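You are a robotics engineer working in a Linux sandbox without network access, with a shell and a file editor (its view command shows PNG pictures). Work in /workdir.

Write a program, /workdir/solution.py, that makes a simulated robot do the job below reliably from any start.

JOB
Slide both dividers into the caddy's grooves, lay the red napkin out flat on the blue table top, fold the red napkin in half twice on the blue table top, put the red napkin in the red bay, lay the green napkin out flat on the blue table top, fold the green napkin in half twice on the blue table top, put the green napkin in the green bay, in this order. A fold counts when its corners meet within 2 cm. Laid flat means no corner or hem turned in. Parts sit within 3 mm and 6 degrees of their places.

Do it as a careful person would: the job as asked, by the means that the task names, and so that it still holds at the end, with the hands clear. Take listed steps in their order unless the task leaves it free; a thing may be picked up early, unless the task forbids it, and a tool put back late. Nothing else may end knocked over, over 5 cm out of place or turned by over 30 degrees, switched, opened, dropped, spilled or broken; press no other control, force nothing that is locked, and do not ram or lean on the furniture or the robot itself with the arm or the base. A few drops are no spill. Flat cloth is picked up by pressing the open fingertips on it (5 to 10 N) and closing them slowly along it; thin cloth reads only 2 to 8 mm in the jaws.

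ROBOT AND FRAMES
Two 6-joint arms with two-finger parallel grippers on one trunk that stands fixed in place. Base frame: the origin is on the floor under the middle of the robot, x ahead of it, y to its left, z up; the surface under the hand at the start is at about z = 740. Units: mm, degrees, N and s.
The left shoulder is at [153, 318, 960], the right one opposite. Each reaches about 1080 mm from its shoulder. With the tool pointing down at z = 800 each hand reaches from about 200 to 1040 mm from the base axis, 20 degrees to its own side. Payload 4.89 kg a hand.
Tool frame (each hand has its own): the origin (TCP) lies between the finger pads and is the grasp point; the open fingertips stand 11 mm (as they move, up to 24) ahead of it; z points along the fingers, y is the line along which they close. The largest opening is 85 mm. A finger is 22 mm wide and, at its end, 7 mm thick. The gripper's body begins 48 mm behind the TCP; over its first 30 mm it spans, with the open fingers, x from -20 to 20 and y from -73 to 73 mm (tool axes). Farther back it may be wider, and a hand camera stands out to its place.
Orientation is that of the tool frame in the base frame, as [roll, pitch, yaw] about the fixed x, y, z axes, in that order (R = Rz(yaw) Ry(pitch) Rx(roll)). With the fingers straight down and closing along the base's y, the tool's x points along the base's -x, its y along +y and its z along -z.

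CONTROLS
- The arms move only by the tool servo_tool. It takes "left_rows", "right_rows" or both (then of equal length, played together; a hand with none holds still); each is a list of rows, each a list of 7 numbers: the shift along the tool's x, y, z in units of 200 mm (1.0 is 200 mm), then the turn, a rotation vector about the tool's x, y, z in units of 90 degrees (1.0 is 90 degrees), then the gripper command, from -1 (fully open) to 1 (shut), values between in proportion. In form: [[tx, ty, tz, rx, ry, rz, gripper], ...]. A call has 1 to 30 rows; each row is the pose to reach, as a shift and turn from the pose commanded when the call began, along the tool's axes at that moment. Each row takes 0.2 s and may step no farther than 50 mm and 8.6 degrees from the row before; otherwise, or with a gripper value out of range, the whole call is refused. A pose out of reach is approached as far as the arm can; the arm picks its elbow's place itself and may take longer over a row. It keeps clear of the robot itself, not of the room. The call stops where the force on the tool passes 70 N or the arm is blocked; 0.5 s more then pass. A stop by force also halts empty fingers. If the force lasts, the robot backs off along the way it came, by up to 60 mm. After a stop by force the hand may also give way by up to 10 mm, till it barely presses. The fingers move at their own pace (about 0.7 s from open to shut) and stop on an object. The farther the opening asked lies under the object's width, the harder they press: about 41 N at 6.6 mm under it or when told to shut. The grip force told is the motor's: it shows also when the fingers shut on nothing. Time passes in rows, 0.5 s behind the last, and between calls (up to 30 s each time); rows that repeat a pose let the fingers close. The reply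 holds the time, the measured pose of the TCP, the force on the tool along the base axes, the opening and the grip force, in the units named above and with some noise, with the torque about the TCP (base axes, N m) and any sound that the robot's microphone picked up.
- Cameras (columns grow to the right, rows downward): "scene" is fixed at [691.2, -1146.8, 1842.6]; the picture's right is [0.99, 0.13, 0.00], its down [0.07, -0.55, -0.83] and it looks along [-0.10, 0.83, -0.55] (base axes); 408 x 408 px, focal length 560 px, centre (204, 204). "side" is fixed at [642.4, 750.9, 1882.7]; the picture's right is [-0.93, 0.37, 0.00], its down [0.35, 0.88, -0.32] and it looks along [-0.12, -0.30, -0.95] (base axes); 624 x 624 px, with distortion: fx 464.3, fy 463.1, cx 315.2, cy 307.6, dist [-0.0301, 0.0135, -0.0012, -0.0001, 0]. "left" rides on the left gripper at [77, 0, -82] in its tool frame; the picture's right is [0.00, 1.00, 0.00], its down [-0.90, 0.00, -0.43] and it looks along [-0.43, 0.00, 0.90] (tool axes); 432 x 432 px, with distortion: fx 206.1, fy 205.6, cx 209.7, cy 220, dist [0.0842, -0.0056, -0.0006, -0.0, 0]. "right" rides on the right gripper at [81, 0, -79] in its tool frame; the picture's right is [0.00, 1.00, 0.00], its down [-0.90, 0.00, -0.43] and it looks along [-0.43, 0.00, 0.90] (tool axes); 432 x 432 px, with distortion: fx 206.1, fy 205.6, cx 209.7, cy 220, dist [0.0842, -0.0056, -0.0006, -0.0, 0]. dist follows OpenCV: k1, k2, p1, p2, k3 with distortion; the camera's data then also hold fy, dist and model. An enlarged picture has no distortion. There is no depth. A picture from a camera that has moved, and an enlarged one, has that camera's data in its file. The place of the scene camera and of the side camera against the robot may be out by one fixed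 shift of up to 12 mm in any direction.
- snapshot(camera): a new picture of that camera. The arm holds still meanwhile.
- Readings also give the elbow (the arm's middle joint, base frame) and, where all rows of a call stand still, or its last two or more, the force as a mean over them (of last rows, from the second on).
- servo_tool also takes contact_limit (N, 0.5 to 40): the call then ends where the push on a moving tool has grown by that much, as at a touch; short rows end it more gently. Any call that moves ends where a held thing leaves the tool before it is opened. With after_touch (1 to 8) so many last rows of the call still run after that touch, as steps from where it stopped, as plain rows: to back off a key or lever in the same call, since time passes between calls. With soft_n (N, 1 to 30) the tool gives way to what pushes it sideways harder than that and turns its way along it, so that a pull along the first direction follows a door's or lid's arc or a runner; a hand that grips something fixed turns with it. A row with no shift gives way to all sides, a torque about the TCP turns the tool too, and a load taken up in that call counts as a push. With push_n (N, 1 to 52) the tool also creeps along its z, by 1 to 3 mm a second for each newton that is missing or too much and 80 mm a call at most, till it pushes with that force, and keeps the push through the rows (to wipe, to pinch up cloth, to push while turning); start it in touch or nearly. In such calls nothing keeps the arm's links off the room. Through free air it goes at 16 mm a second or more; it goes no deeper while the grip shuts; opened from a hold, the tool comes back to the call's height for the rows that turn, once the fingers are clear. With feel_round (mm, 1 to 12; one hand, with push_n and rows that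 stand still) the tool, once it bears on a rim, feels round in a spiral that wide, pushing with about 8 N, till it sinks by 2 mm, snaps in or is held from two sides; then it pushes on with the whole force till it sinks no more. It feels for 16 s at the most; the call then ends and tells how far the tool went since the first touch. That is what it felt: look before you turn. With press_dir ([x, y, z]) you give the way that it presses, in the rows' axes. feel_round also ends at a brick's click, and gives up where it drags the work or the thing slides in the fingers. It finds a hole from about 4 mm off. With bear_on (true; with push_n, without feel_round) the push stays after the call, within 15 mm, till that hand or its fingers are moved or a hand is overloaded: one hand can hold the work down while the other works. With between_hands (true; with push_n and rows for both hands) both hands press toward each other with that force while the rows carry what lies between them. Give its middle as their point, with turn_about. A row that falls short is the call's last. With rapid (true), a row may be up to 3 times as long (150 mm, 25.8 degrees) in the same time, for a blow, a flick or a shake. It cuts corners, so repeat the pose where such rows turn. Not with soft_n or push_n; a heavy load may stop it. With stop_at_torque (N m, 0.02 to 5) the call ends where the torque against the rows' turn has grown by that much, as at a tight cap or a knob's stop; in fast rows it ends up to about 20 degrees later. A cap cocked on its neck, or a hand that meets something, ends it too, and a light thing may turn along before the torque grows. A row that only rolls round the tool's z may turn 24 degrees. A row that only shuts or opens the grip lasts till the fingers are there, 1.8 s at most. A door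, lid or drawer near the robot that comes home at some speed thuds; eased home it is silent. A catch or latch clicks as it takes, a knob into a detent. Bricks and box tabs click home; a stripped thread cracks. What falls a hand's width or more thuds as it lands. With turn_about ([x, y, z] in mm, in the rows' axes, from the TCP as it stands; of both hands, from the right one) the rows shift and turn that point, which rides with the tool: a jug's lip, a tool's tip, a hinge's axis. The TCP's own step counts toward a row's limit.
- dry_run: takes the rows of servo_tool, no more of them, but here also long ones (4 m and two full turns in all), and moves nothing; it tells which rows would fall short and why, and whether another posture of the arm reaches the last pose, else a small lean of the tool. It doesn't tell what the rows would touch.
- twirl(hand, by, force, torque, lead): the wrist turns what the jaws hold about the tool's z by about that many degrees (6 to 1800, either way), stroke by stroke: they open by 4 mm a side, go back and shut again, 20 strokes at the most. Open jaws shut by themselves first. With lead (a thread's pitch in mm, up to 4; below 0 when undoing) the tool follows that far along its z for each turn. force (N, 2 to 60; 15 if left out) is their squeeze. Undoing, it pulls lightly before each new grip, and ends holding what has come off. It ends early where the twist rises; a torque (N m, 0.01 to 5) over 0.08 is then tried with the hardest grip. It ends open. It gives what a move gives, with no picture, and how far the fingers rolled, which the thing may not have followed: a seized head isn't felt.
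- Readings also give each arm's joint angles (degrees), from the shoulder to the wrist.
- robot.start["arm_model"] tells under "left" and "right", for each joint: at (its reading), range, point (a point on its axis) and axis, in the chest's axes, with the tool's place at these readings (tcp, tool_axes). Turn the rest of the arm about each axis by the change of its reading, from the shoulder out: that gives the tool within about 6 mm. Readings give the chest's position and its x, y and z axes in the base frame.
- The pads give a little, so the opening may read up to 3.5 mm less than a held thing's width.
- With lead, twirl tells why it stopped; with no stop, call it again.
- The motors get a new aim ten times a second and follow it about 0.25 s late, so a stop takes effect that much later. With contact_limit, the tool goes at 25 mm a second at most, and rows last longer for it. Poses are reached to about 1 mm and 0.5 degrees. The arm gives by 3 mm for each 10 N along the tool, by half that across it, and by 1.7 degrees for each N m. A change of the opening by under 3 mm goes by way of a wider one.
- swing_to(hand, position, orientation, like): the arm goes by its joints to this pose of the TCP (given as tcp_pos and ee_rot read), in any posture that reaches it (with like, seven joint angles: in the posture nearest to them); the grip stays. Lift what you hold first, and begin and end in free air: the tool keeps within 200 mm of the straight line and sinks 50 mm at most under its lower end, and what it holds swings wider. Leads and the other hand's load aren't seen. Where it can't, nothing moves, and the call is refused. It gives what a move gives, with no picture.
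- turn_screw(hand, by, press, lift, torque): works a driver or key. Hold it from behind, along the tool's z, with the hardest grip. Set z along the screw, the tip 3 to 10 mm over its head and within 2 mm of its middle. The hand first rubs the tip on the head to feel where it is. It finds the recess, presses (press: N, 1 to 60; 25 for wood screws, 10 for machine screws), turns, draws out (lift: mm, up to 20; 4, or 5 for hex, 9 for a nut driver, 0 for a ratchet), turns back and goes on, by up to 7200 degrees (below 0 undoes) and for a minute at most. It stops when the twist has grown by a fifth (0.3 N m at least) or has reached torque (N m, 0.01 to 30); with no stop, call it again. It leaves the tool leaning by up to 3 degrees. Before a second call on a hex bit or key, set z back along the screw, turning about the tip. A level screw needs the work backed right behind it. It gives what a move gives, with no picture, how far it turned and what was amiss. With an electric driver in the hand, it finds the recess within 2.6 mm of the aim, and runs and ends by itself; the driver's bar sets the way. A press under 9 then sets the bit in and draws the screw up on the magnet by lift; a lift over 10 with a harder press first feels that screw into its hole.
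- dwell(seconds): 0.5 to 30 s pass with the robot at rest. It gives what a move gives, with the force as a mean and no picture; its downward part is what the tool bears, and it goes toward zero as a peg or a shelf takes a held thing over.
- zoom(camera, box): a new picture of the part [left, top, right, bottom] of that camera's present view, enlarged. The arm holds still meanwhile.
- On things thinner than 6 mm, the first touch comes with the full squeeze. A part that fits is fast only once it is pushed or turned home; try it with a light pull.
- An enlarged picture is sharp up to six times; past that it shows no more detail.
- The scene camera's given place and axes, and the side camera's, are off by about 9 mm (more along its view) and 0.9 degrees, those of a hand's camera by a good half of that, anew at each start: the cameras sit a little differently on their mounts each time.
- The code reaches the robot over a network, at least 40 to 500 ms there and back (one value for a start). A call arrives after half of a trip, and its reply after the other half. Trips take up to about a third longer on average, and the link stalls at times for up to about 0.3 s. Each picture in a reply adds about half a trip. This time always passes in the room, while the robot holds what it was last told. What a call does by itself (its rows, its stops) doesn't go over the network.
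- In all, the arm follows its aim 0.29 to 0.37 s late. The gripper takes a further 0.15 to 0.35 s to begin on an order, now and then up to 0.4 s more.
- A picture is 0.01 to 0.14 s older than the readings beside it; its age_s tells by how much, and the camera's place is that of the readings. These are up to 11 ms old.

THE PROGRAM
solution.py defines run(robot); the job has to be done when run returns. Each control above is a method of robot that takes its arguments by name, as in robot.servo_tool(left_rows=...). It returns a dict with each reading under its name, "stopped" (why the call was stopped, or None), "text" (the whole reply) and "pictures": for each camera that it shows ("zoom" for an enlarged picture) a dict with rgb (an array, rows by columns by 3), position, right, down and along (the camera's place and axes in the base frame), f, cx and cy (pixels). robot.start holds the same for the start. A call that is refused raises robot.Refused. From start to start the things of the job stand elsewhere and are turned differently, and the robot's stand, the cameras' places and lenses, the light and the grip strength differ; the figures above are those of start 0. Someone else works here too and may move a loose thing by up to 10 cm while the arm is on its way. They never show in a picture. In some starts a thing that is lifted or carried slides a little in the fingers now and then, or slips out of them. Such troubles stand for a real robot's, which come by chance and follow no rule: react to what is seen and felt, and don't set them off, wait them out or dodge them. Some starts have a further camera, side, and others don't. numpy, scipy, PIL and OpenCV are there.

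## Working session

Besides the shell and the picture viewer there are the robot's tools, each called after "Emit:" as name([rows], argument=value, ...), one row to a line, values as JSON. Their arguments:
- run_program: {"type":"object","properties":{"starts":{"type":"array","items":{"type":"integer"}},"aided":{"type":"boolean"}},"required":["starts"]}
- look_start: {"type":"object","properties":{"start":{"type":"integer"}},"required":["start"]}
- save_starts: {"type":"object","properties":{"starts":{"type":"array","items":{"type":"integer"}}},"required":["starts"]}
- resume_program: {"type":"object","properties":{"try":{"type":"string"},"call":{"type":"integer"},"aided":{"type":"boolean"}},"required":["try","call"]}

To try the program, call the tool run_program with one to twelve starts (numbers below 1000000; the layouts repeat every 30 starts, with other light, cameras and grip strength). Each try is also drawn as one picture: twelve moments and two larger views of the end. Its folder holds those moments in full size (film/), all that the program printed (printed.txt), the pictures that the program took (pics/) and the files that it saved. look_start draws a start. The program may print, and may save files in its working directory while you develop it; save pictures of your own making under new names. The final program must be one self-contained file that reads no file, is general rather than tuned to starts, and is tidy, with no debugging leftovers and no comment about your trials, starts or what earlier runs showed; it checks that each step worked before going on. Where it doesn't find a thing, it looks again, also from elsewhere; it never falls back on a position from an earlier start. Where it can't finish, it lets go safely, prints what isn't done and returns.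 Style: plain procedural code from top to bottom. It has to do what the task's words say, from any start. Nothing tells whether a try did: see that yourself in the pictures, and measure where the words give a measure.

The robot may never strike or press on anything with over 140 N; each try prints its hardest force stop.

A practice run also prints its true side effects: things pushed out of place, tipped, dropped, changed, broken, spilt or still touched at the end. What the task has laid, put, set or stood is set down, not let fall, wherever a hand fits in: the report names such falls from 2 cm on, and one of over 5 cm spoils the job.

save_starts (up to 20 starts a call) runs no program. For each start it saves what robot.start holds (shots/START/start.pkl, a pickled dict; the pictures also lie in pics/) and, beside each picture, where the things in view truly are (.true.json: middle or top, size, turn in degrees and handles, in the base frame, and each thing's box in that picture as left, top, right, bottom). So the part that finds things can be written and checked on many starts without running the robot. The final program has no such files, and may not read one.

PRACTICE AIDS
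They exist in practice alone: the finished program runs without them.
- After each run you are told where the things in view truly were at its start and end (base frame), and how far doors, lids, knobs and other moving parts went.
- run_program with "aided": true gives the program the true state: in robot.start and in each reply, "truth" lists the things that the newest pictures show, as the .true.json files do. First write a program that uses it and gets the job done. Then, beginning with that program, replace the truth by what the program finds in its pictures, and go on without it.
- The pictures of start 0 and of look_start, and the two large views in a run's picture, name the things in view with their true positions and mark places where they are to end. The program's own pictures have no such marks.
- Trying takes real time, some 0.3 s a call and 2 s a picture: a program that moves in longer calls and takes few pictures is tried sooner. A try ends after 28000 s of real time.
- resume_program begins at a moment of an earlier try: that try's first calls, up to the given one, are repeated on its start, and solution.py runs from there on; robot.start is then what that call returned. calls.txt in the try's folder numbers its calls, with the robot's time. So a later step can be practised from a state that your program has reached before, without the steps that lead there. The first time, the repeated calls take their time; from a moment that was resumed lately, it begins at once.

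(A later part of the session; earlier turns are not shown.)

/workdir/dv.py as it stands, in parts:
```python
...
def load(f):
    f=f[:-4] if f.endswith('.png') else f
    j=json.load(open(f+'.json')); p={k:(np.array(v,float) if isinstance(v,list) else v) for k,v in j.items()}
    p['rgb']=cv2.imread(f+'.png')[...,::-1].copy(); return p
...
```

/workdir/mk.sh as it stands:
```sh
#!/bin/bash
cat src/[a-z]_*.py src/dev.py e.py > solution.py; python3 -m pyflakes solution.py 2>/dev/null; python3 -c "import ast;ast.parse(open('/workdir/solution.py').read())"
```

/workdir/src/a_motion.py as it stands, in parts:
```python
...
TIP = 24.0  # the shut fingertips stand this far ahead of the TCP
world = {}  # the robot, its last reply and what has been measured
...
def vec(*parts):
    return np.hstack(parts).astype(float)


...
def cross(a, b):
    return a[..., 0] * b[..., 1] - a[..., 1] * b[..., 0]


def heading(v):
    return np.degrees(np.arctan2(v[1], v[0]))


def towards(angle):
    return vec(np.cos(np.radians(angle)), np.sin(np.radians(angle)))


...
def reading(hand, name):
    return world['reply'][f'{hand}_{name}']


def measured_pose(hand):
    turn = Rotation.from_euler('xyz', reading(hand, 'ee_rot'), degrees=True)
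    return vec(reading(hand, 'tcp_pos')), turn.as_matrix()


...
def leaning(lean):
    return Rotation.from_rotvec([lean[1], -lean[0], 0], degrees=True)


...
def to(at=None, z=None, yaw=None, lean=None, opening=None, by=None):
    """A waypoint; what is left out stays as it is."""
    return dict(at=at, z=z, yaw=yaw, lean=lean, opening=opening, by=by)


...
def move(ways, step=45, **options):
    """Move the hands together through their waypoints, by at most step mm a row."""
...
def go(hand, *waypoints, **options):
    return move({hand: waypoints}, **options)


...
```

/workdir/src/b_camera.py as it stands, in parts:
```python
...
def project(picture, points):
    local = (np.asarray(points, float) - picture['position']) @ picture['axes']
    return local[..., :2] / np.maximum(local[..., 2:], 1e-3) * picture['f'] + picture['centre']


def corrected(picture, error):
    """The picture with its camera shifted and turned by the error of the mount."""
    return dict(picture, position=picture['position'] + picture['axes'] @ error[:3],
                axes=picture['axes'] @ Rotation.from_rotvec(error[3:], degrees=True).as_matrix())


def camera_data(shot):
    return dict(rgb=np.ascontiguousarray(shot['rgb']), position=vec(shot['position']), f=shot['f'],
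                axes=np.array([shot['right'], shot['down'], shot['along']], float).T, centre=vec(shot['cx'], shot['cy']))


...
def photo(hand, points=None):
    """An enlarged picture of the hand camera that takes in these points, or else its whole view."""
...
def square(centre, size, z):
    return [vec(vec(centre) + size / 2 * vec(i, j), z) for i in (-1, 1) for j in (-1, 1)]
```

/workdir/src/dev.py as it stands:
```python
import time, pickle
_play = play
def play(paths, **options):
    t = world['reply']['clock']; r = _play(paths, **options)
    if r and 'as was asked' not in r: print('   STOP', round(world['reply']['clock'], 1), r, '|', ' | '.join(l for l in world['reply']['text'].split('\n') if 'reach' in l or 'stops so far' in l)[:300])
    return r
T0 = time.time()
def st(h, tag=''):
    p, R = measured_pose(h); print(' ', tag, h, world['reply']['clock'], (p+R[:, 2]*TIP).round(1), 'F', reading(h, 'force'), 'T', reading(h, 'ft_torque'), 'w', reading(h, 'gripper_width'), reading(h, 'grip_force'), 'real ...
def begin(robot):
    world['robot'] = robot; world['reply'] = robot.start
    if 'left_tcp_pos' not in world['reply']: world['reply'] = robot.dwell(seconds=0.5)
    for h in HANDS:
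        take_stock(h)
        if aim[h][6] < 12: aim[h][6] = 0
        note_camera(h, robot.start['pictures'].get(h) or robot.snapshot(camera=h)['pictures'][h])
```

View /workdir/v/a.png

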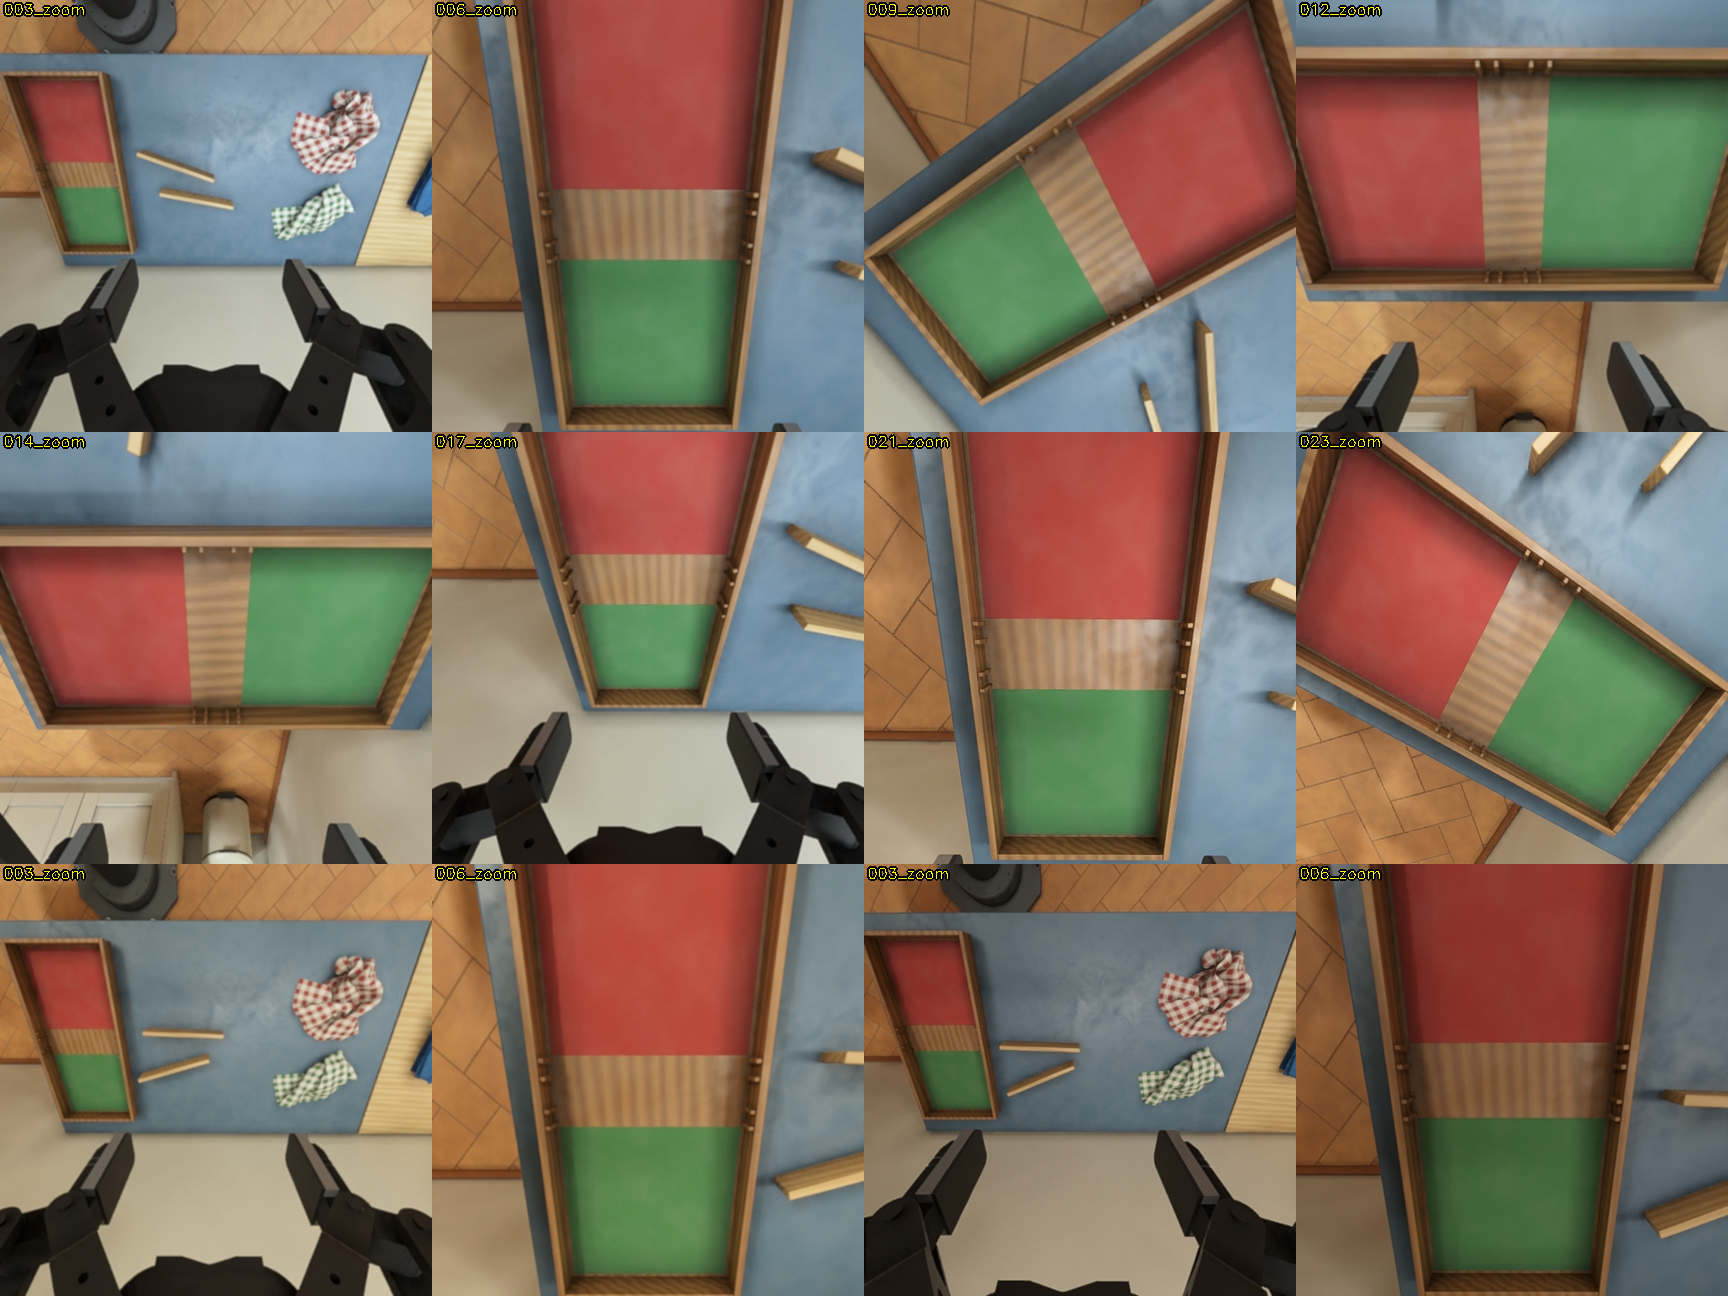

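```bash
cd /workdir; cat >> src/b_camera.py <<'E'
def on_plane(picture, pixels, z):
    """Where the rays through these pixels meet the level plane at height z."""
    flat = (np.asarray(pixels, float) - picture['centre']) / picture['f']
    rays = flat @ picture['axes'][:, :2].T + picture['axes'][:, 2]
    return picture['position'][:2] + rays[..., :2] * (z - picture['position'][2]) / rays[..., 2:]


def top_view(picture, low, high, z, step=1.0):
    """The picture redrawn from straight above on the plane at height z; rows run along x."""
    x, y = np.meshgrid(np.arange(low[0], high[0], step), np.arange(low[1], high[1], step), indexing='ij')
    pixels = project(picture, np.stack([x, y, np.full(x.shape, z)], -1)).astype(np.float32)
    rgb = cv2.remap(picture['rgb'].astype(np.float32), pixels[..., 0], pixels[..., 1], cv2.INTER_LINEAR,
                    borderMode=cv2.BORDER_REPLICATE)
    seen = ((pixels >= 0) & (pixels <= len(picture['rgb']) - 1)).all(-1)
    return dict(rgb=rgb, seen=seen, origin=vec(low), step=step, places=np.stack([x, y], -1), pixels=pixels)


def sample(view, layer, points):
    index = (np.asarray(points) - view['origin']) / view['step']
    return ndimage.map_coordinates(layer, [index[..., 0], index[..., 1]], order=1, mode='nearest')


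def largest(mask):
    labels, count = ndimage.label(mask)
    return labels == 1 + np.argmax(np.bincount(labels.ravel(), minlength=2)[1:]) if count else mask


def outline(mask):
    """The outer border of a mask as (column, row) pairs."""
    borders = cv2.findContours(mask.astype(np.uint8), cv2.RETR_EXTERNAL, cv2.CHAIN_APPROX_NONE)[0]
    return max(borders, key=len)[:, 0].astype(float)


E
cat > src/c_caddy.py <<'E'
# ---------------------------------------------------------------- the caddy

SIDE = {'red': -1, 'green': 1}
FELT = vec(34, 220, 98)  # from the caddy's middle: a felt's near edge, far edge and side edges
WALL = 39                # height of the walls over the felt
GROOVE = 22.5            # from the caddy's middle to that of a groove


def felt_colour(rgb, colour):
    """About 1 on felt of this colour, about 0 on wood and on the table."""
    red, green, blue = np.moveaxis(cv2.GaussianBlur(rgb.astype(np.float32), (0, 0), 0.7) + 3, -1, 0)
    tint = (green * green - red * blue) / (green * green + red * blue)
    return (tint - np.median(tint[(blue > 1.15 * red) | (abs(tint) < 0.15)])) * SIDE[colour] * 2


def felt_border(picture, colour, near):
    """Pixels on the border of the felt that lies about the point near."""
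    fine = 3
    strength = cv2.resize(felt_colour(picture['rgb'], colour), None, fx=fine, fy=fine, interpolation=cv2.INTER_CUBIC)
    mask = cv2.morphologyEx((strength > 0.55).astype(np.uint8), cv2.MORPH_OPEN, np.ones((9, 9)))
    within = np.zeros_like(mask)
    cv2.fillPoly(within, [cv2.convexHull((project(picture, square(near[:2], 300, near[2])) * fine).astype(np.int32))], 1)
    mask = largest(mask & within)
    if mask.sum() < 5000:
        return np.zeros((0, 2))
    border = (outline(mask)[::6] + 0.5) / fine - 0.5
    return border[((border > 3) & (border < len(picture['rgb']) - 4)).all(1)]


def felt_misfit(picture, border, colour, caddy, felt=FELT):
    """How far border pixels lie outside the felt of a caddy at x, y, z, heading; 0 where a wall hides the edge."""
    along = towards(caddy[3]) * SIDE[colour]
    points, eye = on_plane(picture, border, caddy[2]) - caddy[:2], picture['position'][:2] - caddy[:2]
    sides = np.stack([felt[0] - points @ along, points @ along - felt[1],
                      cross(along, points) - felt[2], -cross(along, points) - felt[2]])
    hidden = np.array([False, eye @ along > felt[1], cross(along, eye) > felt[2], -cross(along, eye) > felt[2]])
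    return np.where(hidden[sides.argmax(0)], 0, sides.max(0))


def bay_middle(caddy, colour):
    return vec(caddy[:2] + towards(caddy[3]) * SIDE[colour] * FELT[:2].mean(), caddy[2])


def robust_fit(misfit, guess, scales=(6, 1.5, 0.4)):
    for scale in scales:
        guess = optimize.least_squares(misfit, guess, loss='cauchy', f_scale=scale, max_nfev=25).x
    return guess


E
cat > off.py <<'E'
import glob, json, sys, cv2, numpy as np
for f in sorted(glob.glob('/workdir/src/[a-z]_*.py')): exec(open(f).read())
def loadpic(f):
    j = json.load(open(f[:-4] + '.json')); j['rgb'] = cv2.imread(f)[..., ::-1].copy(); return camera_data(j)
def zooms(run): return sorted(glob.glob(f'/workdir/runs/{run}/pics/*zoom.png'), key=lambda f: int(f.split('/')[-1].split('_')[0]))
def save(name, im): cv2.imwrite('/workdir/v/' + name, np.clip(im, 0, 255).astype(np.uint8)[..., ::-1] if im.ndim == 3 else np.clip(im, 0, 255).astype(np.uint8))
def tile(ims, cols):
    h, w = max(i.shape[0] for i in ims), max(i.shape[1] for i in ims); out = np.zeros((h * ((len(ims) + cols - 1) // cols), w * cols, 3))
    for k, i in enumerate(ims): out[k // cols * h:, k % cols * w:][:i.shape[0], :i.shape[1]] = i if i.ndim == 3 else i[..., None]
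    return out
np.set_printoptions(precision=2, suppress=True, linewidth=170)
E
cat > t1.py <<'E'
from off import *
import time
for s in range(1, 7):
    z = zooms(f'031_start{s}')
    for hand, fs in (('left', z[1:6]), ('right', z[6:11])):
        t = time.time()
        pics = [loadpic(f) for f in fs]; c0 = vec(595, 50, 746, 2)
        B = [(p, c, felt_border(p, c, bay_middle(c0, c))) for p in pics for c in SIDE]
        def mis(x): return np.hstack([felt_misfit(corrected(p, x[:6]), b, c, x[6:10], x[10:]) for p, c, b in B])
        x = robust_fit(mis, vec(np.zeros(6), c0, FELT))
        r = mis(x); print(s, hand, x, 'res', np.percentile(abs(r), [50, 90]), round(time.time() - t, 1))
        if s == 1: print('   ', np.array([np.percentile(abs(felt_misfit(corrected(p, x[:6]), b, c, x[6:10], x[10:])), 70) for p, c, b in B]))
E
python3 t1.py
```

```text
1 left [  0.84  -3.58 -12.41  -0.53  -0.12   0.52 589.13  45.62 745.75  -0.72  35.41 216.39  94.65] res [0.21 0.62] 0.4
    [0.3  0.42 0.28 0.33 0.33 0.31 0.4  0.27 0.27 1.08]
1 right [ -1.6   -1.61 -13.84  -0.46   0.34  -0.55 589.77  45.2  746.06   0.22  35.34 217.22  95.04] res [0.21 0.65] 0.4
    [0.56 0.4  0.25 0.34 0.28 0.25 0.26 0.3  0.52 1.64]
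2 left [  6.36  -2.6    0.13  -0.78   0.07   0.32 589.19  45.4  746.84  -0.93  35.41 216.43  94.68] res [0.23 0.72] 0.4
2 right [ -3.81  -3.13  -3.74  -0.71   0.1   -0.5  588.82  45.5  745.48  -0.13  35.06 216.93  95.01] res [0.19 0.54] 0.4
3 left [ -16.39  -65.44  125.02   -9.52  -16.93   49.93  434.28  -18.69  879.57  -62.56  110.26 -119.51  -18.72] res [0. 0.] 0.2
3 right [  0.27   1.93  -4.13  -0.67   0.07  -0.2  588.84  45.28 745.59   0.04  35.53 216.38  94.61] res [0.19 0.57] 0.4
4 left [  2.64  -4.76  -7.46   0.12  -0.62   0.62 589.02  45.11 748.08  -0.95  35.57 216.55  94.64] res [0.24 0.65] 0.4
4 right [   8.   -180.16  144.68    4.35    9.54  -22.36  527.99  -17.9   737.13    8.49   15.02  -67.45   -5.98] res [0. 0.] 0.2
5 left [  3.39  -3.74   1.44  -0.1   -0.29  -0.37 589.02  45.08 747.78  -0.27  35.11 216.31  94.71] res [0.19 0.6 ] 0.4
5 right [  1.35  -0.7    6.43  -0.39  -0.01  -0.58 588.33  44.78 744.66   0.21  35.27 217.19  95.11] res [0.17 0.48] 0.4
6 left [  3.69  -1.68   6.64  -0.27  -0.51   0.14 589.04  44.67 747.36  -0.31  35.15 216.64  94.85] res [0.17 0.6 ] 0.4
6 right [ -0.06   1.49   2.89  -0.71   0.15  -0.05 589.29  43.72 745.02   0.31  35.1  217.17  95.11] res [0.16 0.48] 0.3
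```

```bash
cd /workdir; cat >> src/dev.py <<'E'
_log = open('log.txt', 'w')
_print = print
def log(*a): _print(*a, file=_log, flush=True)
np.set_printoptions(precision=2, suppress=True, linewidth=170)
def st(h, tag=''):
    p, R = measured_pose(h); log(' ', tag, h, world['reply']['clock'], (p+R[:, 2]*TIP).round(1), 'F', reading(h, 'force'), 'T', reading(h, 'ft_torque'), 'w', reading(h, 'gripper_width'), reading(h, 'grip_force'), 'real', round(time.time()-T0))
E
cat > e.py <<'E'
def run(robot):
    begin(robot)
    move({'left': [to(z=1100), to((520, 380), 1220, 0, (0, 0), 85)], 'right': [to(z=1100), to((450, -350), 1050, 0, (0, 0), 85)]})
    for k in range(6): st('left', 'ring'); world['reply'] = robot.dwell(seconds=0.5)
    photo('left')
    C = vec(589, 45)
    for h, s in (('left', -1), ('right', 1)):
        for yaw, lx, ly, dx, d in ((90, 0, 0, 110, 260), (90, 0, 15, -120, 280), (0, 0, 0, -100, 260), (0, 20, 0, 100, 240), (-90, 0, 0, 80, 240), (-90, 0, 20, -100, 260)):
            f = leaning((lx, ly * s)).apply([0, 0, -1]); p = vec(C + (dx, 0) + 50 * towards(yaw * s), 760) - f * d
            go(h, to(p[:2], p[2], yaw * s, (lx, ly * s)))
            for k in range(3): st(h, 'ring'); world['reply'] = robot.dwell(seconds=0.5)
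            photo(h, square(C, 360, 746)); st(h)
        go(h, to((450, 500 if h == 'left' else -350), 1050, 0, (0, 0)))
E
./mk.sh
```

```text
(no output)
```

Emit:
run_program(starts=[1,4,6])

```text
start 1: the program ran to its end; ended at 106 s after 70 calls; force stops 0; side effects: none; picture: runs/032_start1/film.png
truly, at the start (base frame, mm): divider middle [560.0, 298.0, 766.0], turned -110.0 degrees; divider middle [648.0, 346.0, 766.0], turned -101.0 degrees; red napkin middle [475.0, 701.0, 759.0], its own corners [[462.0, 781.0, 741.0], [390.0, 681.0, 764.0], [434.0, 593.0, 741.0], [567.0, 773.0, 741.0]], 31% lying open; blue table top top [608.0, 380.0, 740.0], turned -90.0 degrees; red bay top [463.0, 45.0, 746.0], turned -90.0 degrees; green napkin middle [695.0, 690.0, 757.0], its own corners [[692.0, 796.0, 759.0], [682.0, 703.0, 741.0], [690.0, 562.0, 741.0], [730.0, 737.0, 741.0]], 25% lying open; green bay top [715.0, 45.0, 746.0], turned -90.0 degrees; table caddy middle [589.0, 45.0, 762.0], turned -90.0 degrees
truly, at the end (base frame, mm): divider middle [560.0, 298.0, 766.0], turned -110.0 degrees; divider middle [648.0, 346.0, 766.0], turned -101.0 degrees; red napkin middle [475.0, 701.0, 759.0], its own corners [[462.0, 781.0, 741.0], [390.0, 681.0, 764.0], [434.0, 593.0, 741.0], [567.0, 773.0, 741.0]], 31% lying open; blue table top top [608.0, 380.0, 740.0], turned -90.0 degrees; red bay top [463.0, 45.0, 746.0], turned -90.0 degrees; green napkin middle [695.0, 690.0, 757.0], its own corners [[692.0, 796.0, 759.0], [682.0, 703.0, 741.0], [690.0, 562.0, 741.0], [730.0, 737.0, 741.0]], 25% lying open; green bay top [715.0, 45.0, 746.0], turned -90.0 degrees
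truly, parts that move: light switch rocker turns from -7 (shut) to 7 (open) degrees: 7 at the start, 7 to 7 on the way, 7 at the end

start 4: the program ran to its end; ended at 103 s after 70 calls; force stops 0; side effects: none; picture: runs/032_start4/film.png
truly, at the start (base frame, mm): divider middle [560.0, 312.0, 766.0], turned -92.0 degrees; divider middle [656.0, 281.0, 766.0], turned -73.0 degrees; red napkin middle [475.0, 701.0, 759.0], its own corners [[462.0, 781.0, 741.0], [390.0, 681.0, 764.0], [434.0, 593.0, 741.0], [567.0, 773.0, 741.0]], 31% lying open; blue table top top [608.0, 380.0, 740.0], turned -90.0 degrees; red bay top [463.0, 45.0, 746.0], turned -90.0 degrees; green napkin middle [695.0, 690.0, 757.0], its own corners [[692.0, 796.0, 759.0], [682.0, 703.0, 741.0], [690.0, 562.0, 741.0], [730.0, 737.0, 741.0]], 25% lying open; green bay top [715.0, 45.0, 746.0], turned -90.0 degrees; table caddy middle [589.0, 45.0, 762.0], turned -90.0 degrees; light switch rocker middle [884.0, -200.0, 1143.0], turned to 7.0 degrees (shut -7.0, open 7.0)
truly, at the end (base frame, mm): divider middle [560.0, 312.0, 766.0], turned -92.0 degrees; divider middle [656.0, 281.0, 766.0], turned -73.0 degrees; red napkin middle [475.0, 701.0, 759.0], its own corners [[462.0, 781.0, 741.0], [390.0, 681.0, 764.0], [434.0, 593.0, 741.0], [567.0, 773.0, 741.0]], 31% lying open; blue table top top [608.0, 380.0, 740.0], turned -90.0 degrees; red bay top [463.0, 45.0, 746.0], turned -90.0 degrees; green napkin middle [695.0, 690.0, 757.0], its own corners [[692.0, 796.0, 759.0], [682.0, 703.0, 741.0], [690.0, 562.0, 741.0], [730.0, 737.0, 741.0]], 25% lying open; green bay top [715.0, 45.0, 746.0], turned -90.0 degrees
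truly, parts that move: light switch rocker turns from -7 (shut) to 7 (open) degrees: 7 at the start, 7 to 7 on the way, 7 at the end

start 6: the program ran to its end; ended at 89 s after 70 calls; force stops 0; side effects: none; picture: runs/032_start6/film.png
truly, at the start (base frame, mm): divider middle [605.0, 295.0, 766.0], turned -92.0 degrees; divider middle [694.0, 288.0, 766.0], turned -66.0 degrees; red napkin middle [475.0, 701.0, 759.0], its own corners [[462.0, 781.0, 741.0], [390.0, 681.0, 764.0], [434.0, 593.0, 741.0], [567.0, 773.0, 741.0]], 31% lying open; blue table top top [608.0, 380.0, 740.0], turned -90.0 degrees; red bay top [463.0, 45.0, 746.0], turned -90.0 degrees; green napkin middle [695.0, 690.0, 757.0], its own corners [[692.0, 796.0, 759.0], [682.0, 703.0, 741.0], [690.0, 562.0, 741.0], [730.0, 737.0, 741.0]], 25% lying open; green bay top [715.0, 45.0, 746.0], turned -90.0 degrees; table caddy middle [589.0, 45.0, 762.0], turned -90.0 degrees
truly, at the end (base frame, mm): divider middle [605.0, 295.0, 766.0], turned -92.0 degrees; divider middle [694.0, 288.0, 766.0], turned -66.0 degrees; red napkin middle [475.0, 701.0, 759.0], its own corners [[462.0, 781.0, 741.0], [390.0, 681.0, 764.0], [434.0, 593.0, 741.0], [567.0, 773.0, 741.0]], 31% lying open; red bay top [463.0, 45.0, 746.0], turned -90.0 degrees; green napkin middle [695.0, 690.0, 757.0], its own corners [[692.0, 796.0, 759.0], [682.0, 703.0, 741.0], [690.0, 562.0, 741.0], [730.0, 737.0, 741.0]], 25% lying open; green bay top [715.0, 45.0, 746.0], turned -90.0 degrees
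truly, parts that move: light switch rocker turns from -7 (shut) to 7 (open) degrees: 7 at the start, 7 to 7 on the way, 7 at the end
```

```bash
cd /workdir; ls runs/032_start1; cut -c1-50 runs/032_start1/log.txt | head -34
```

```text
calls.txt
film
film.png
log.txt
pics
printed.txt
solution.py
  ring left 3.5 [ 520.9  380.  1220.1] F [0.1, -1.
  ring left 4.8 [ 520.5  380.2 1220.3] F [-0.2, 0.
  ring left 6.2 [ 520.5  380.2 1220.3] F [0.8, -0.
  ring left 7.6 [ 520.5  380.2 1220.3] F [0.9, -0.
  ring left 8.9 [ 520.5  380.2 1220.3] F [0.1, -0.
  ring left 10.3 [ 520.5  380.2 1220.3] F [0.0, -0
  ring left 15.5 [ 698.    -7.  1019.9] F [0.0, -0
  ring left 16.8 [ 698.    -6.7 1019.8] F [0.1, -0
  ring left 18.1 [ 698.    -6.7 1019.7] F [-0.6, 0
   left 19.4 [ 698.    -6.7 1019.7] F [-0.4, 0.1, 
  ring left 22.1 [ 468.    66.3 1029.5] F [0.4, 0.
  ring left 23.5 [ 468.2   66.3 1029.8] F [0.2, -0
  ring left 24.8 [ 468.2   66.3 1029.8] F [-0.1, -
   left 26.1 [ 468.2   66.3 1029.8] F [0.0, 0.8, -
  ring left 30.0 [ 538.6   46.3 1019.9] F [-0.5, 0
  ring left 31.3 [ 538.5   46.2 1020. ] F [-0.4, -
  ring left 32.7 [ 538.5   46.2 1020. ] F [0.3, 0.
   left 34.0 [ 538.5   46.2 1020. ] F [-1.0, 1.0, 
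  ring left 36.1 [656.8  46.5 985.7] F [0.6, 0.2, 
  ring left 37.5 [656.9  46.4 985.6] F [-0.2, -0.3
  ring left 38.8 [656.9  46.4 985.6] F [-0.1, -0.8
   left 40.2 [656.9  46.4 985.6] F [0.0, 0.4, 0.8]
  ring left 44.1 [668.7  95.4 999.8] F [-0.9, 0.1,
  ring left 45.4 [668.7  95.5 999.8] F [0.5, -0.6,
  ring left 46.8 [668.8  95.5 999.8] F [-0.1, 0.3,
   left 48.1 [668.8  95.5 999.8] F [0.3, 0.4, 0.2]
  ring left 50.7 [ 491.2  184.2 1005.1] F [-0.2, 0
  ring left 52.0 [ 491.5  184.1 1005.1] F [0.2, -0
  ring left 53.4 [ 491.5  184.1 1005.1] F [0.5, -0
   left 54.8 [ 491.5  184.1 1005.1] F [1.0, -0.7, 
  ring right 62.1 [ 699.4   93.3 1020.7] F [0.8, 0
  ring right 63.5 [ 699.4   93.3 1020.7] F [0.3, 0
  ring right 64.8 [ 699.4   93.3 1020.6] F [0.8, 0
   right 66.2 [ 699.4   93.3 1020.6] F [-0.6, -0.7
```

```bash
cd /workdir; cat > src/c_caddy.py <<'E'
# ---------------------------------------------------------------- the caddy

SIDE = {'red': -1, 'green': 1}
FELT = vec(35, 217, 95)  # from the caddy's middle to a felt's near edge, far edge and side edges
WALL = 39                # height of the walls over the felt
GROOVE = 22.5            # from the caddy's middle to that of a groove


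def felt_colour(rgb, colour):
    """About 1 on felt of this colour, about 0 on wood and on the table."""
    red, green, blue = np.moveaxis(cv2.GaussianBlur(rgb.astype(np.float32), (0, 0), 0.7) + 3, -1, 0)
    tint = (green * green - red * blue) / (green * green + red * blue)
    return (tint - np.median(tint[abs(tint) < 0.2])) * SIDE[colour] * 2


def felt_border(picture, colour, near):
    """Pixels on the border of the felt that lies about the point near."""
    strength = cv2.resize(felt_colour(picture['rgb'], colour), None, fx=3, fy=3, interpolation=cv2.INTER_CUBIC)
    within = np.zeros(strength.shape, np.uint8)
    cv2.fillPoly(within, [cv2.convexHull((project(picture, square(near[:2], 320, near[2])) * 3).astype(np.int32))], 1)
    level = 0.55
    for _ in range(2):
        mask = largest(cv2.morphologyEx((strength > level) * within, cv2.MORPH_OPEN, np.ones((9, 9))))
        if mask.sum() < 5000:
            return np.zeros((0, 2))
        level = np.median(strength[mask]) * 0.5
    border = (outline(mask)[::6] + 0.5) / 3 - 0.5
    return border[((border > 3) & (border < len(picture['rgb']) - 4)).all(1)]


def beyond_edges(points, colour, caddy, felt):
    """How far points lie beyond each of the four edges of a felt; caddy is x, y, z, heading."""
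    along, points = towards(caddy[3]) * SIDE[colour], points - caddy[:2]
    ahead, aside = points @ along, cross(along, points)
    return np.stack([felt[0] - ahead, ahead - felt[1], aside - felt[2], -aside - felt[2]], -1)


def fit_felts(borders, caddy, free):
    """Fit the caddy to felt borders (picture, colour, pixels), and with free the camera's error and the felts too."""
    def beyond(values):
        return [beyond_edges(on_plane(corrected(picture, values[4:10]), pixels, values[2]), colour, values, values[10:])
                for picture, colour, pixels in borders]

    def misfit(changed):
        values[moving] = changed
        return np.vstack(beyond(values))[np.flatnonzero(clear), edge[clear]]

    values = vec(caddy, np.zeros(6), FELT)
    moving = [0, 1, 3]
    for scale in (20, 8, 3, 1, 0.4):
        edge = np.vstack(beyond(values)).argmax(1)
        eyes = [np.tile(beyond_edges(picture['position'][:2], colour, values, FELT), (len(pixels), 1))
                for picture, colour, pixels in borders]
        clear = (edge == 0) | (np.vstack(eyes)[np.arange(len(edge)), edge] < 0)
        fit = optimize.least_squares(misfit, values[moving], loss='cauchy', f_scale=scale, max_nfev=20)
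        values[moving] = fit.x
        if free:
            moving = list(range(10 if scale > 3 else 13))
    return values, np.median(abs(fit.fun))


def bay_middle(caddy, colour):
    return vec(caddy[:2] + towards(caddy[3]) * SIDE[colour] * FELT[:2].mean(), caddy[2])


E
cat > t1.py <<'E'
from off import *
import time
for s in (1, 4, 6):
    z = zooms(f'032_start{s}')
    for hand, fs in (('left', z[1:7]), ('right', z[7:13])):
      for sub in (range(6), (0, 1, 3, 4)):
        t = time.time()
        pics = [loadpic(fs[i]) for i in sub]; c0 = vec(605, 60, 746, 4)
        B = [(p, c, felt_border(p, c, bay_middle(c0, c))) for p in pics for c in SIDE]
        x, r = fit_felts(B, c0, True)
        print(s, hand, x, 'res', round(r, 2), round(time.time() - t, 1))
        if len(sub) == 6: print('     single', np.array([fit_felts([(corrected(p, x[4:10]), c, b) for p, c, b in B[2*i:2*i+2]], x[:4], False)[0][[0, 1, 3]] - x[[0, 1, 3]] for i in range(len(sub))]).ravel())
E
python3 t1.py
```

```text
1 left [588.87  45.44 747.98  -0.09   0.03  -0.75 -14.03  -0.25   0.19  -0.02  34.43 217.62  95.59] res 0.18 0.5
     single [-0.36  0.41 -0.06  0.14 -0.58  0.05  0.45  0.42 -0.09  0.42 -0.08  0.02 -0.4  -0.36  0.07  0.39 -0.54  0.05]
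1 left [588.83  45.39 748.24  -0.06  -0.1   -1.07 -14.5   -0.33   0.22  -0.04  34.45 217.67  95.53] res 0.17 0.4
1 right [589.67  45.54 745.79  -0.12  -1.5   -1.87 -12.34  -0.39   0.22  -0.24  34.35 217.54  95.53] res 0.17 0.5
     single [-0.42 -0.25  0.08  0.31  0.59 -0.02  0.5   0.31 -0.05 -0.52  0.05 -0.04 -0.45  0.35 -0.03  0.62  0.55 -0.02]
1 right [589.57  45.65 745.56  -0.17  -1.35  -1.87 -12.64  -0.4    0.2   -0.2   34.4  217.88  95.57] res 0.16 0.4
4 left [588.82  44.85 747.21  -0.06   0.9   -3.67  -6.41   0.36  -0.12  -0.15  34.43 217.85  95.7 ] res 0.18 0.5
     single [-0.38  0.57 -0.05 -0.09 -0.78  0.14  0.62  0.61 -0.06 -0.37 -0.24 -0.03 -0.2  -0.41  0.06  0.28 -0.73  0.08]
4 left [588.84  44.61 746.47   0.07   0.84  -5.5   -6.24   0.13  -0.05  -0.26  34.43 217.8   95.61] res 0.2 0.4
4 right [588.47  44.94 745.74  -0.02  -3.02  -2.71 -16.44   0.13  -0.17  -0.56  34.39 217.51  95.56] res 0.19 0.5
     single [-0.35 -0.04  0.04  0.41  0.86 -0.02  0.3  -0.54  0.04  0.14 -0.47  0.12 -0.29  0.21 -0.04  0.66  0.62 -0.01]
4 right [588.47  45.29 744.18  -0.21  -2.71  -3.75 -15.6    0.07  -0.26  -0.41  34.42 217.79  95.55] res 0.17 0.4
6 left [588.75  44.33 747.17   0.02   3.45  -0.71   6.76  -0.09  -0.37  -0.17  34.38 217.69  95.6 ] res 0.15 0.5
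     single [-0.53  0.37 -0.05  0.51 -0.64 -0.01  0.57  0.48 -0.07 -0.4   0.14  0.03 -0.4  -0.41  0.05  0.39 -0.54  0.09]
6 left [588.77  44.2  746.9    0.1    3.3   -1.45   6.81  -0.19  -0.32  -0.22  34.4  217.73  95.54] res 0.15 0.3
6 right [589.28  43.99 745.3   -0.05   0.57   2.63   3.28  -0.53  -0.06   0.25  34.35 217.88  95.73] res 0.15 0.5
     single [-0.5  -0.58  0.06  0.48  0.8   0.02  0.74  0.59 -0.04 -0.42  0.48 -0.1  -0.51  0.5  -0.05  0.58  0.72 -0.02]
6 right [589.24  44.15 744.97  -0.13   0.67   2.13   3.2   -0.61  -0.1    0.32  34.42 218.06  95.71] res 0.15 0.3
```

```bash
cd /workdir; cat > t1.py <<'E'
from off import *
for off_ in (-0.5, 0, 0.5):
  for s in (1, 6):
    z = zooms(f'032_start{s}')
    for hand, fs in (('left', z[1:7]), ('right', z[7:13])):
        pics = [loadpic(f) for f in fs]; c0 = vec(605, 60, 746, 4)
        for p in pics: p['centre'] += off_
        B = [(p, c, felt_border(p, c, bay_middle(c0, c))) for p in pics for c in SIDE]
        x, r = fit_felts(B, c0, True)
        print(off_, s, hand, x, 'res', round(r, 3))
print([(round(p['f']), p['centre']) for p in pics])
x, r = fit_felts(B, c0, True)
for p, c, b in B:
    e = beyond_edges(on_plane(corrected(p, x[4:10]), b, x[2]), c, x, x[10:]); k = e.argmax(1); m = e.max(1)
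    print(c, np.array([np.median(m[(k == i) & (abs(m) < 3)]) if ((k == i) & (abs(m) < 3)).sum() > 10 else np.nan for i in range(4)]), beyond_edges(p['position'][:2], c, x, FELT))
E
python3 t1.py
```

```text
-0.5 1 left [588.88  45.46 748.21  -0.06  -0.51  -1.01 -14.1   -0.22   0.2   -0.03  34.43 217.59  95.6 ] res 0.173
-0.5 1 right [589.66  45.54 746.    -0.09  -2.03  -2.11 -12.51  -0.36   0.23  -0.25  34.36 217.58  95.58] res 0.164
-0.5 6 left [588.76  44.35 747.43   0.05   2.94  -0.95   6.64  -0.07  -0.37  -0.17  34.37 217.67  95.62] res 0.147
-0.5 6 right [589.28  43.99 745.66  -0.01   0.07   2.44   2.94  -0.51  -0.05   0.23  34.35 217.99  95.78] res 0.139
0 1 left [588.87  45.44 747.98  -0.09   0.03  -0.75 -14.03  -0.25   0.19  -0.02  34.43 217.62  95.59] res 0.178
0 1 right [589.67  45.54 745.79  -0.12  -1.5   -1.87 -12.34  -0.39   0.22  -0.24  34.35 217.54  95.53] res 0.17
0 6 left [588.75  44.33 747.17   0.02   3.45  -0.71   6.76  -0.09  -0.37  -0.17  34.38 217.69  95.6 ] res 0.152
0 6 right [589.28  43.99 745.3   -0.05   0.57   2.63   3.28  -0.53  -0.06   0.25  34.35 217.88  95.73] res 0.149
0.5 1 left [588.86  45.41 747.65  -0.11   0.57  -0.56 -13.87  -0.28   0.19  -0.01  34.43 217.63  95.58] res 0.19
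0.5 1 right [589.69  45.53 745.58  -0.14  -0.99  -1.64 -12.18  -0.42   0.22  -0.24  34.33 217.51  95.5 ] res 0.181
0.5 6 left [588.74  44.31 746.93   0.     3.93  -0.47   6.86  -0.12  -0.37  -0.16  34.38 217.73  95.58] res 0.161
0.5 6 right [589.29  43.98 745.05  -0.08   1.08   2.84   3.47  -0.56  -0.06   0.26  34.34 217.84  95.68] res 0.156
[(342, array([ 92.3, 338.6])), (352, array([333.8, 349.6])), (381, array([216.7, 292.4])), (221, array([210.8, 219.7])), (319, array([301.8, 316. ])), (428, array([105. , 375.1]))]
red [0.03 0.1  0.13 0.17] [ 145.35 -327.35  -68.76 -121.24]
green [-0.16   nan -0.31 -0.17] [ -75.35 -106.65 -121.24  -68.76]
red [-0.06  0.14  0.06  0.01] [ -85.32  -96.68   29.04 -219.04]
green [ 0.11  0.03  0.17 -0.26] [ 155.32 -337.32 -219.04   29.04]
red [0.21  nan 0.24 0.12] [-92.29 -89.71 -94.85 -95.15]
green [ 0.05 -0.05  0.01  0.1 ] [ 162.29 -344.29  -95.15  -94.85]
red [nan nan nan nan] [  -6.39 -175.61  -95.16  -94.84]
green [-0.04 -0.7  -0.16 -0.09] [  76.39 -258.39  -94.84  -95.16]
red [-0.09  0.18  0.09  0.07] [ 114.18 -296.18 -122.62  -67.38]
green [-0.06 -0.45 -0.08 -0.49] [ -44.18 -137.82  -67.38 -122.62]
red [ 0.15   nan  0.26 -0.01] [ -64.95 -117.05    7.82 -197.82]
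green [-0.03   nan -0.   -0.09] [ 134.95 -316.95 -197.82    7.82]
```

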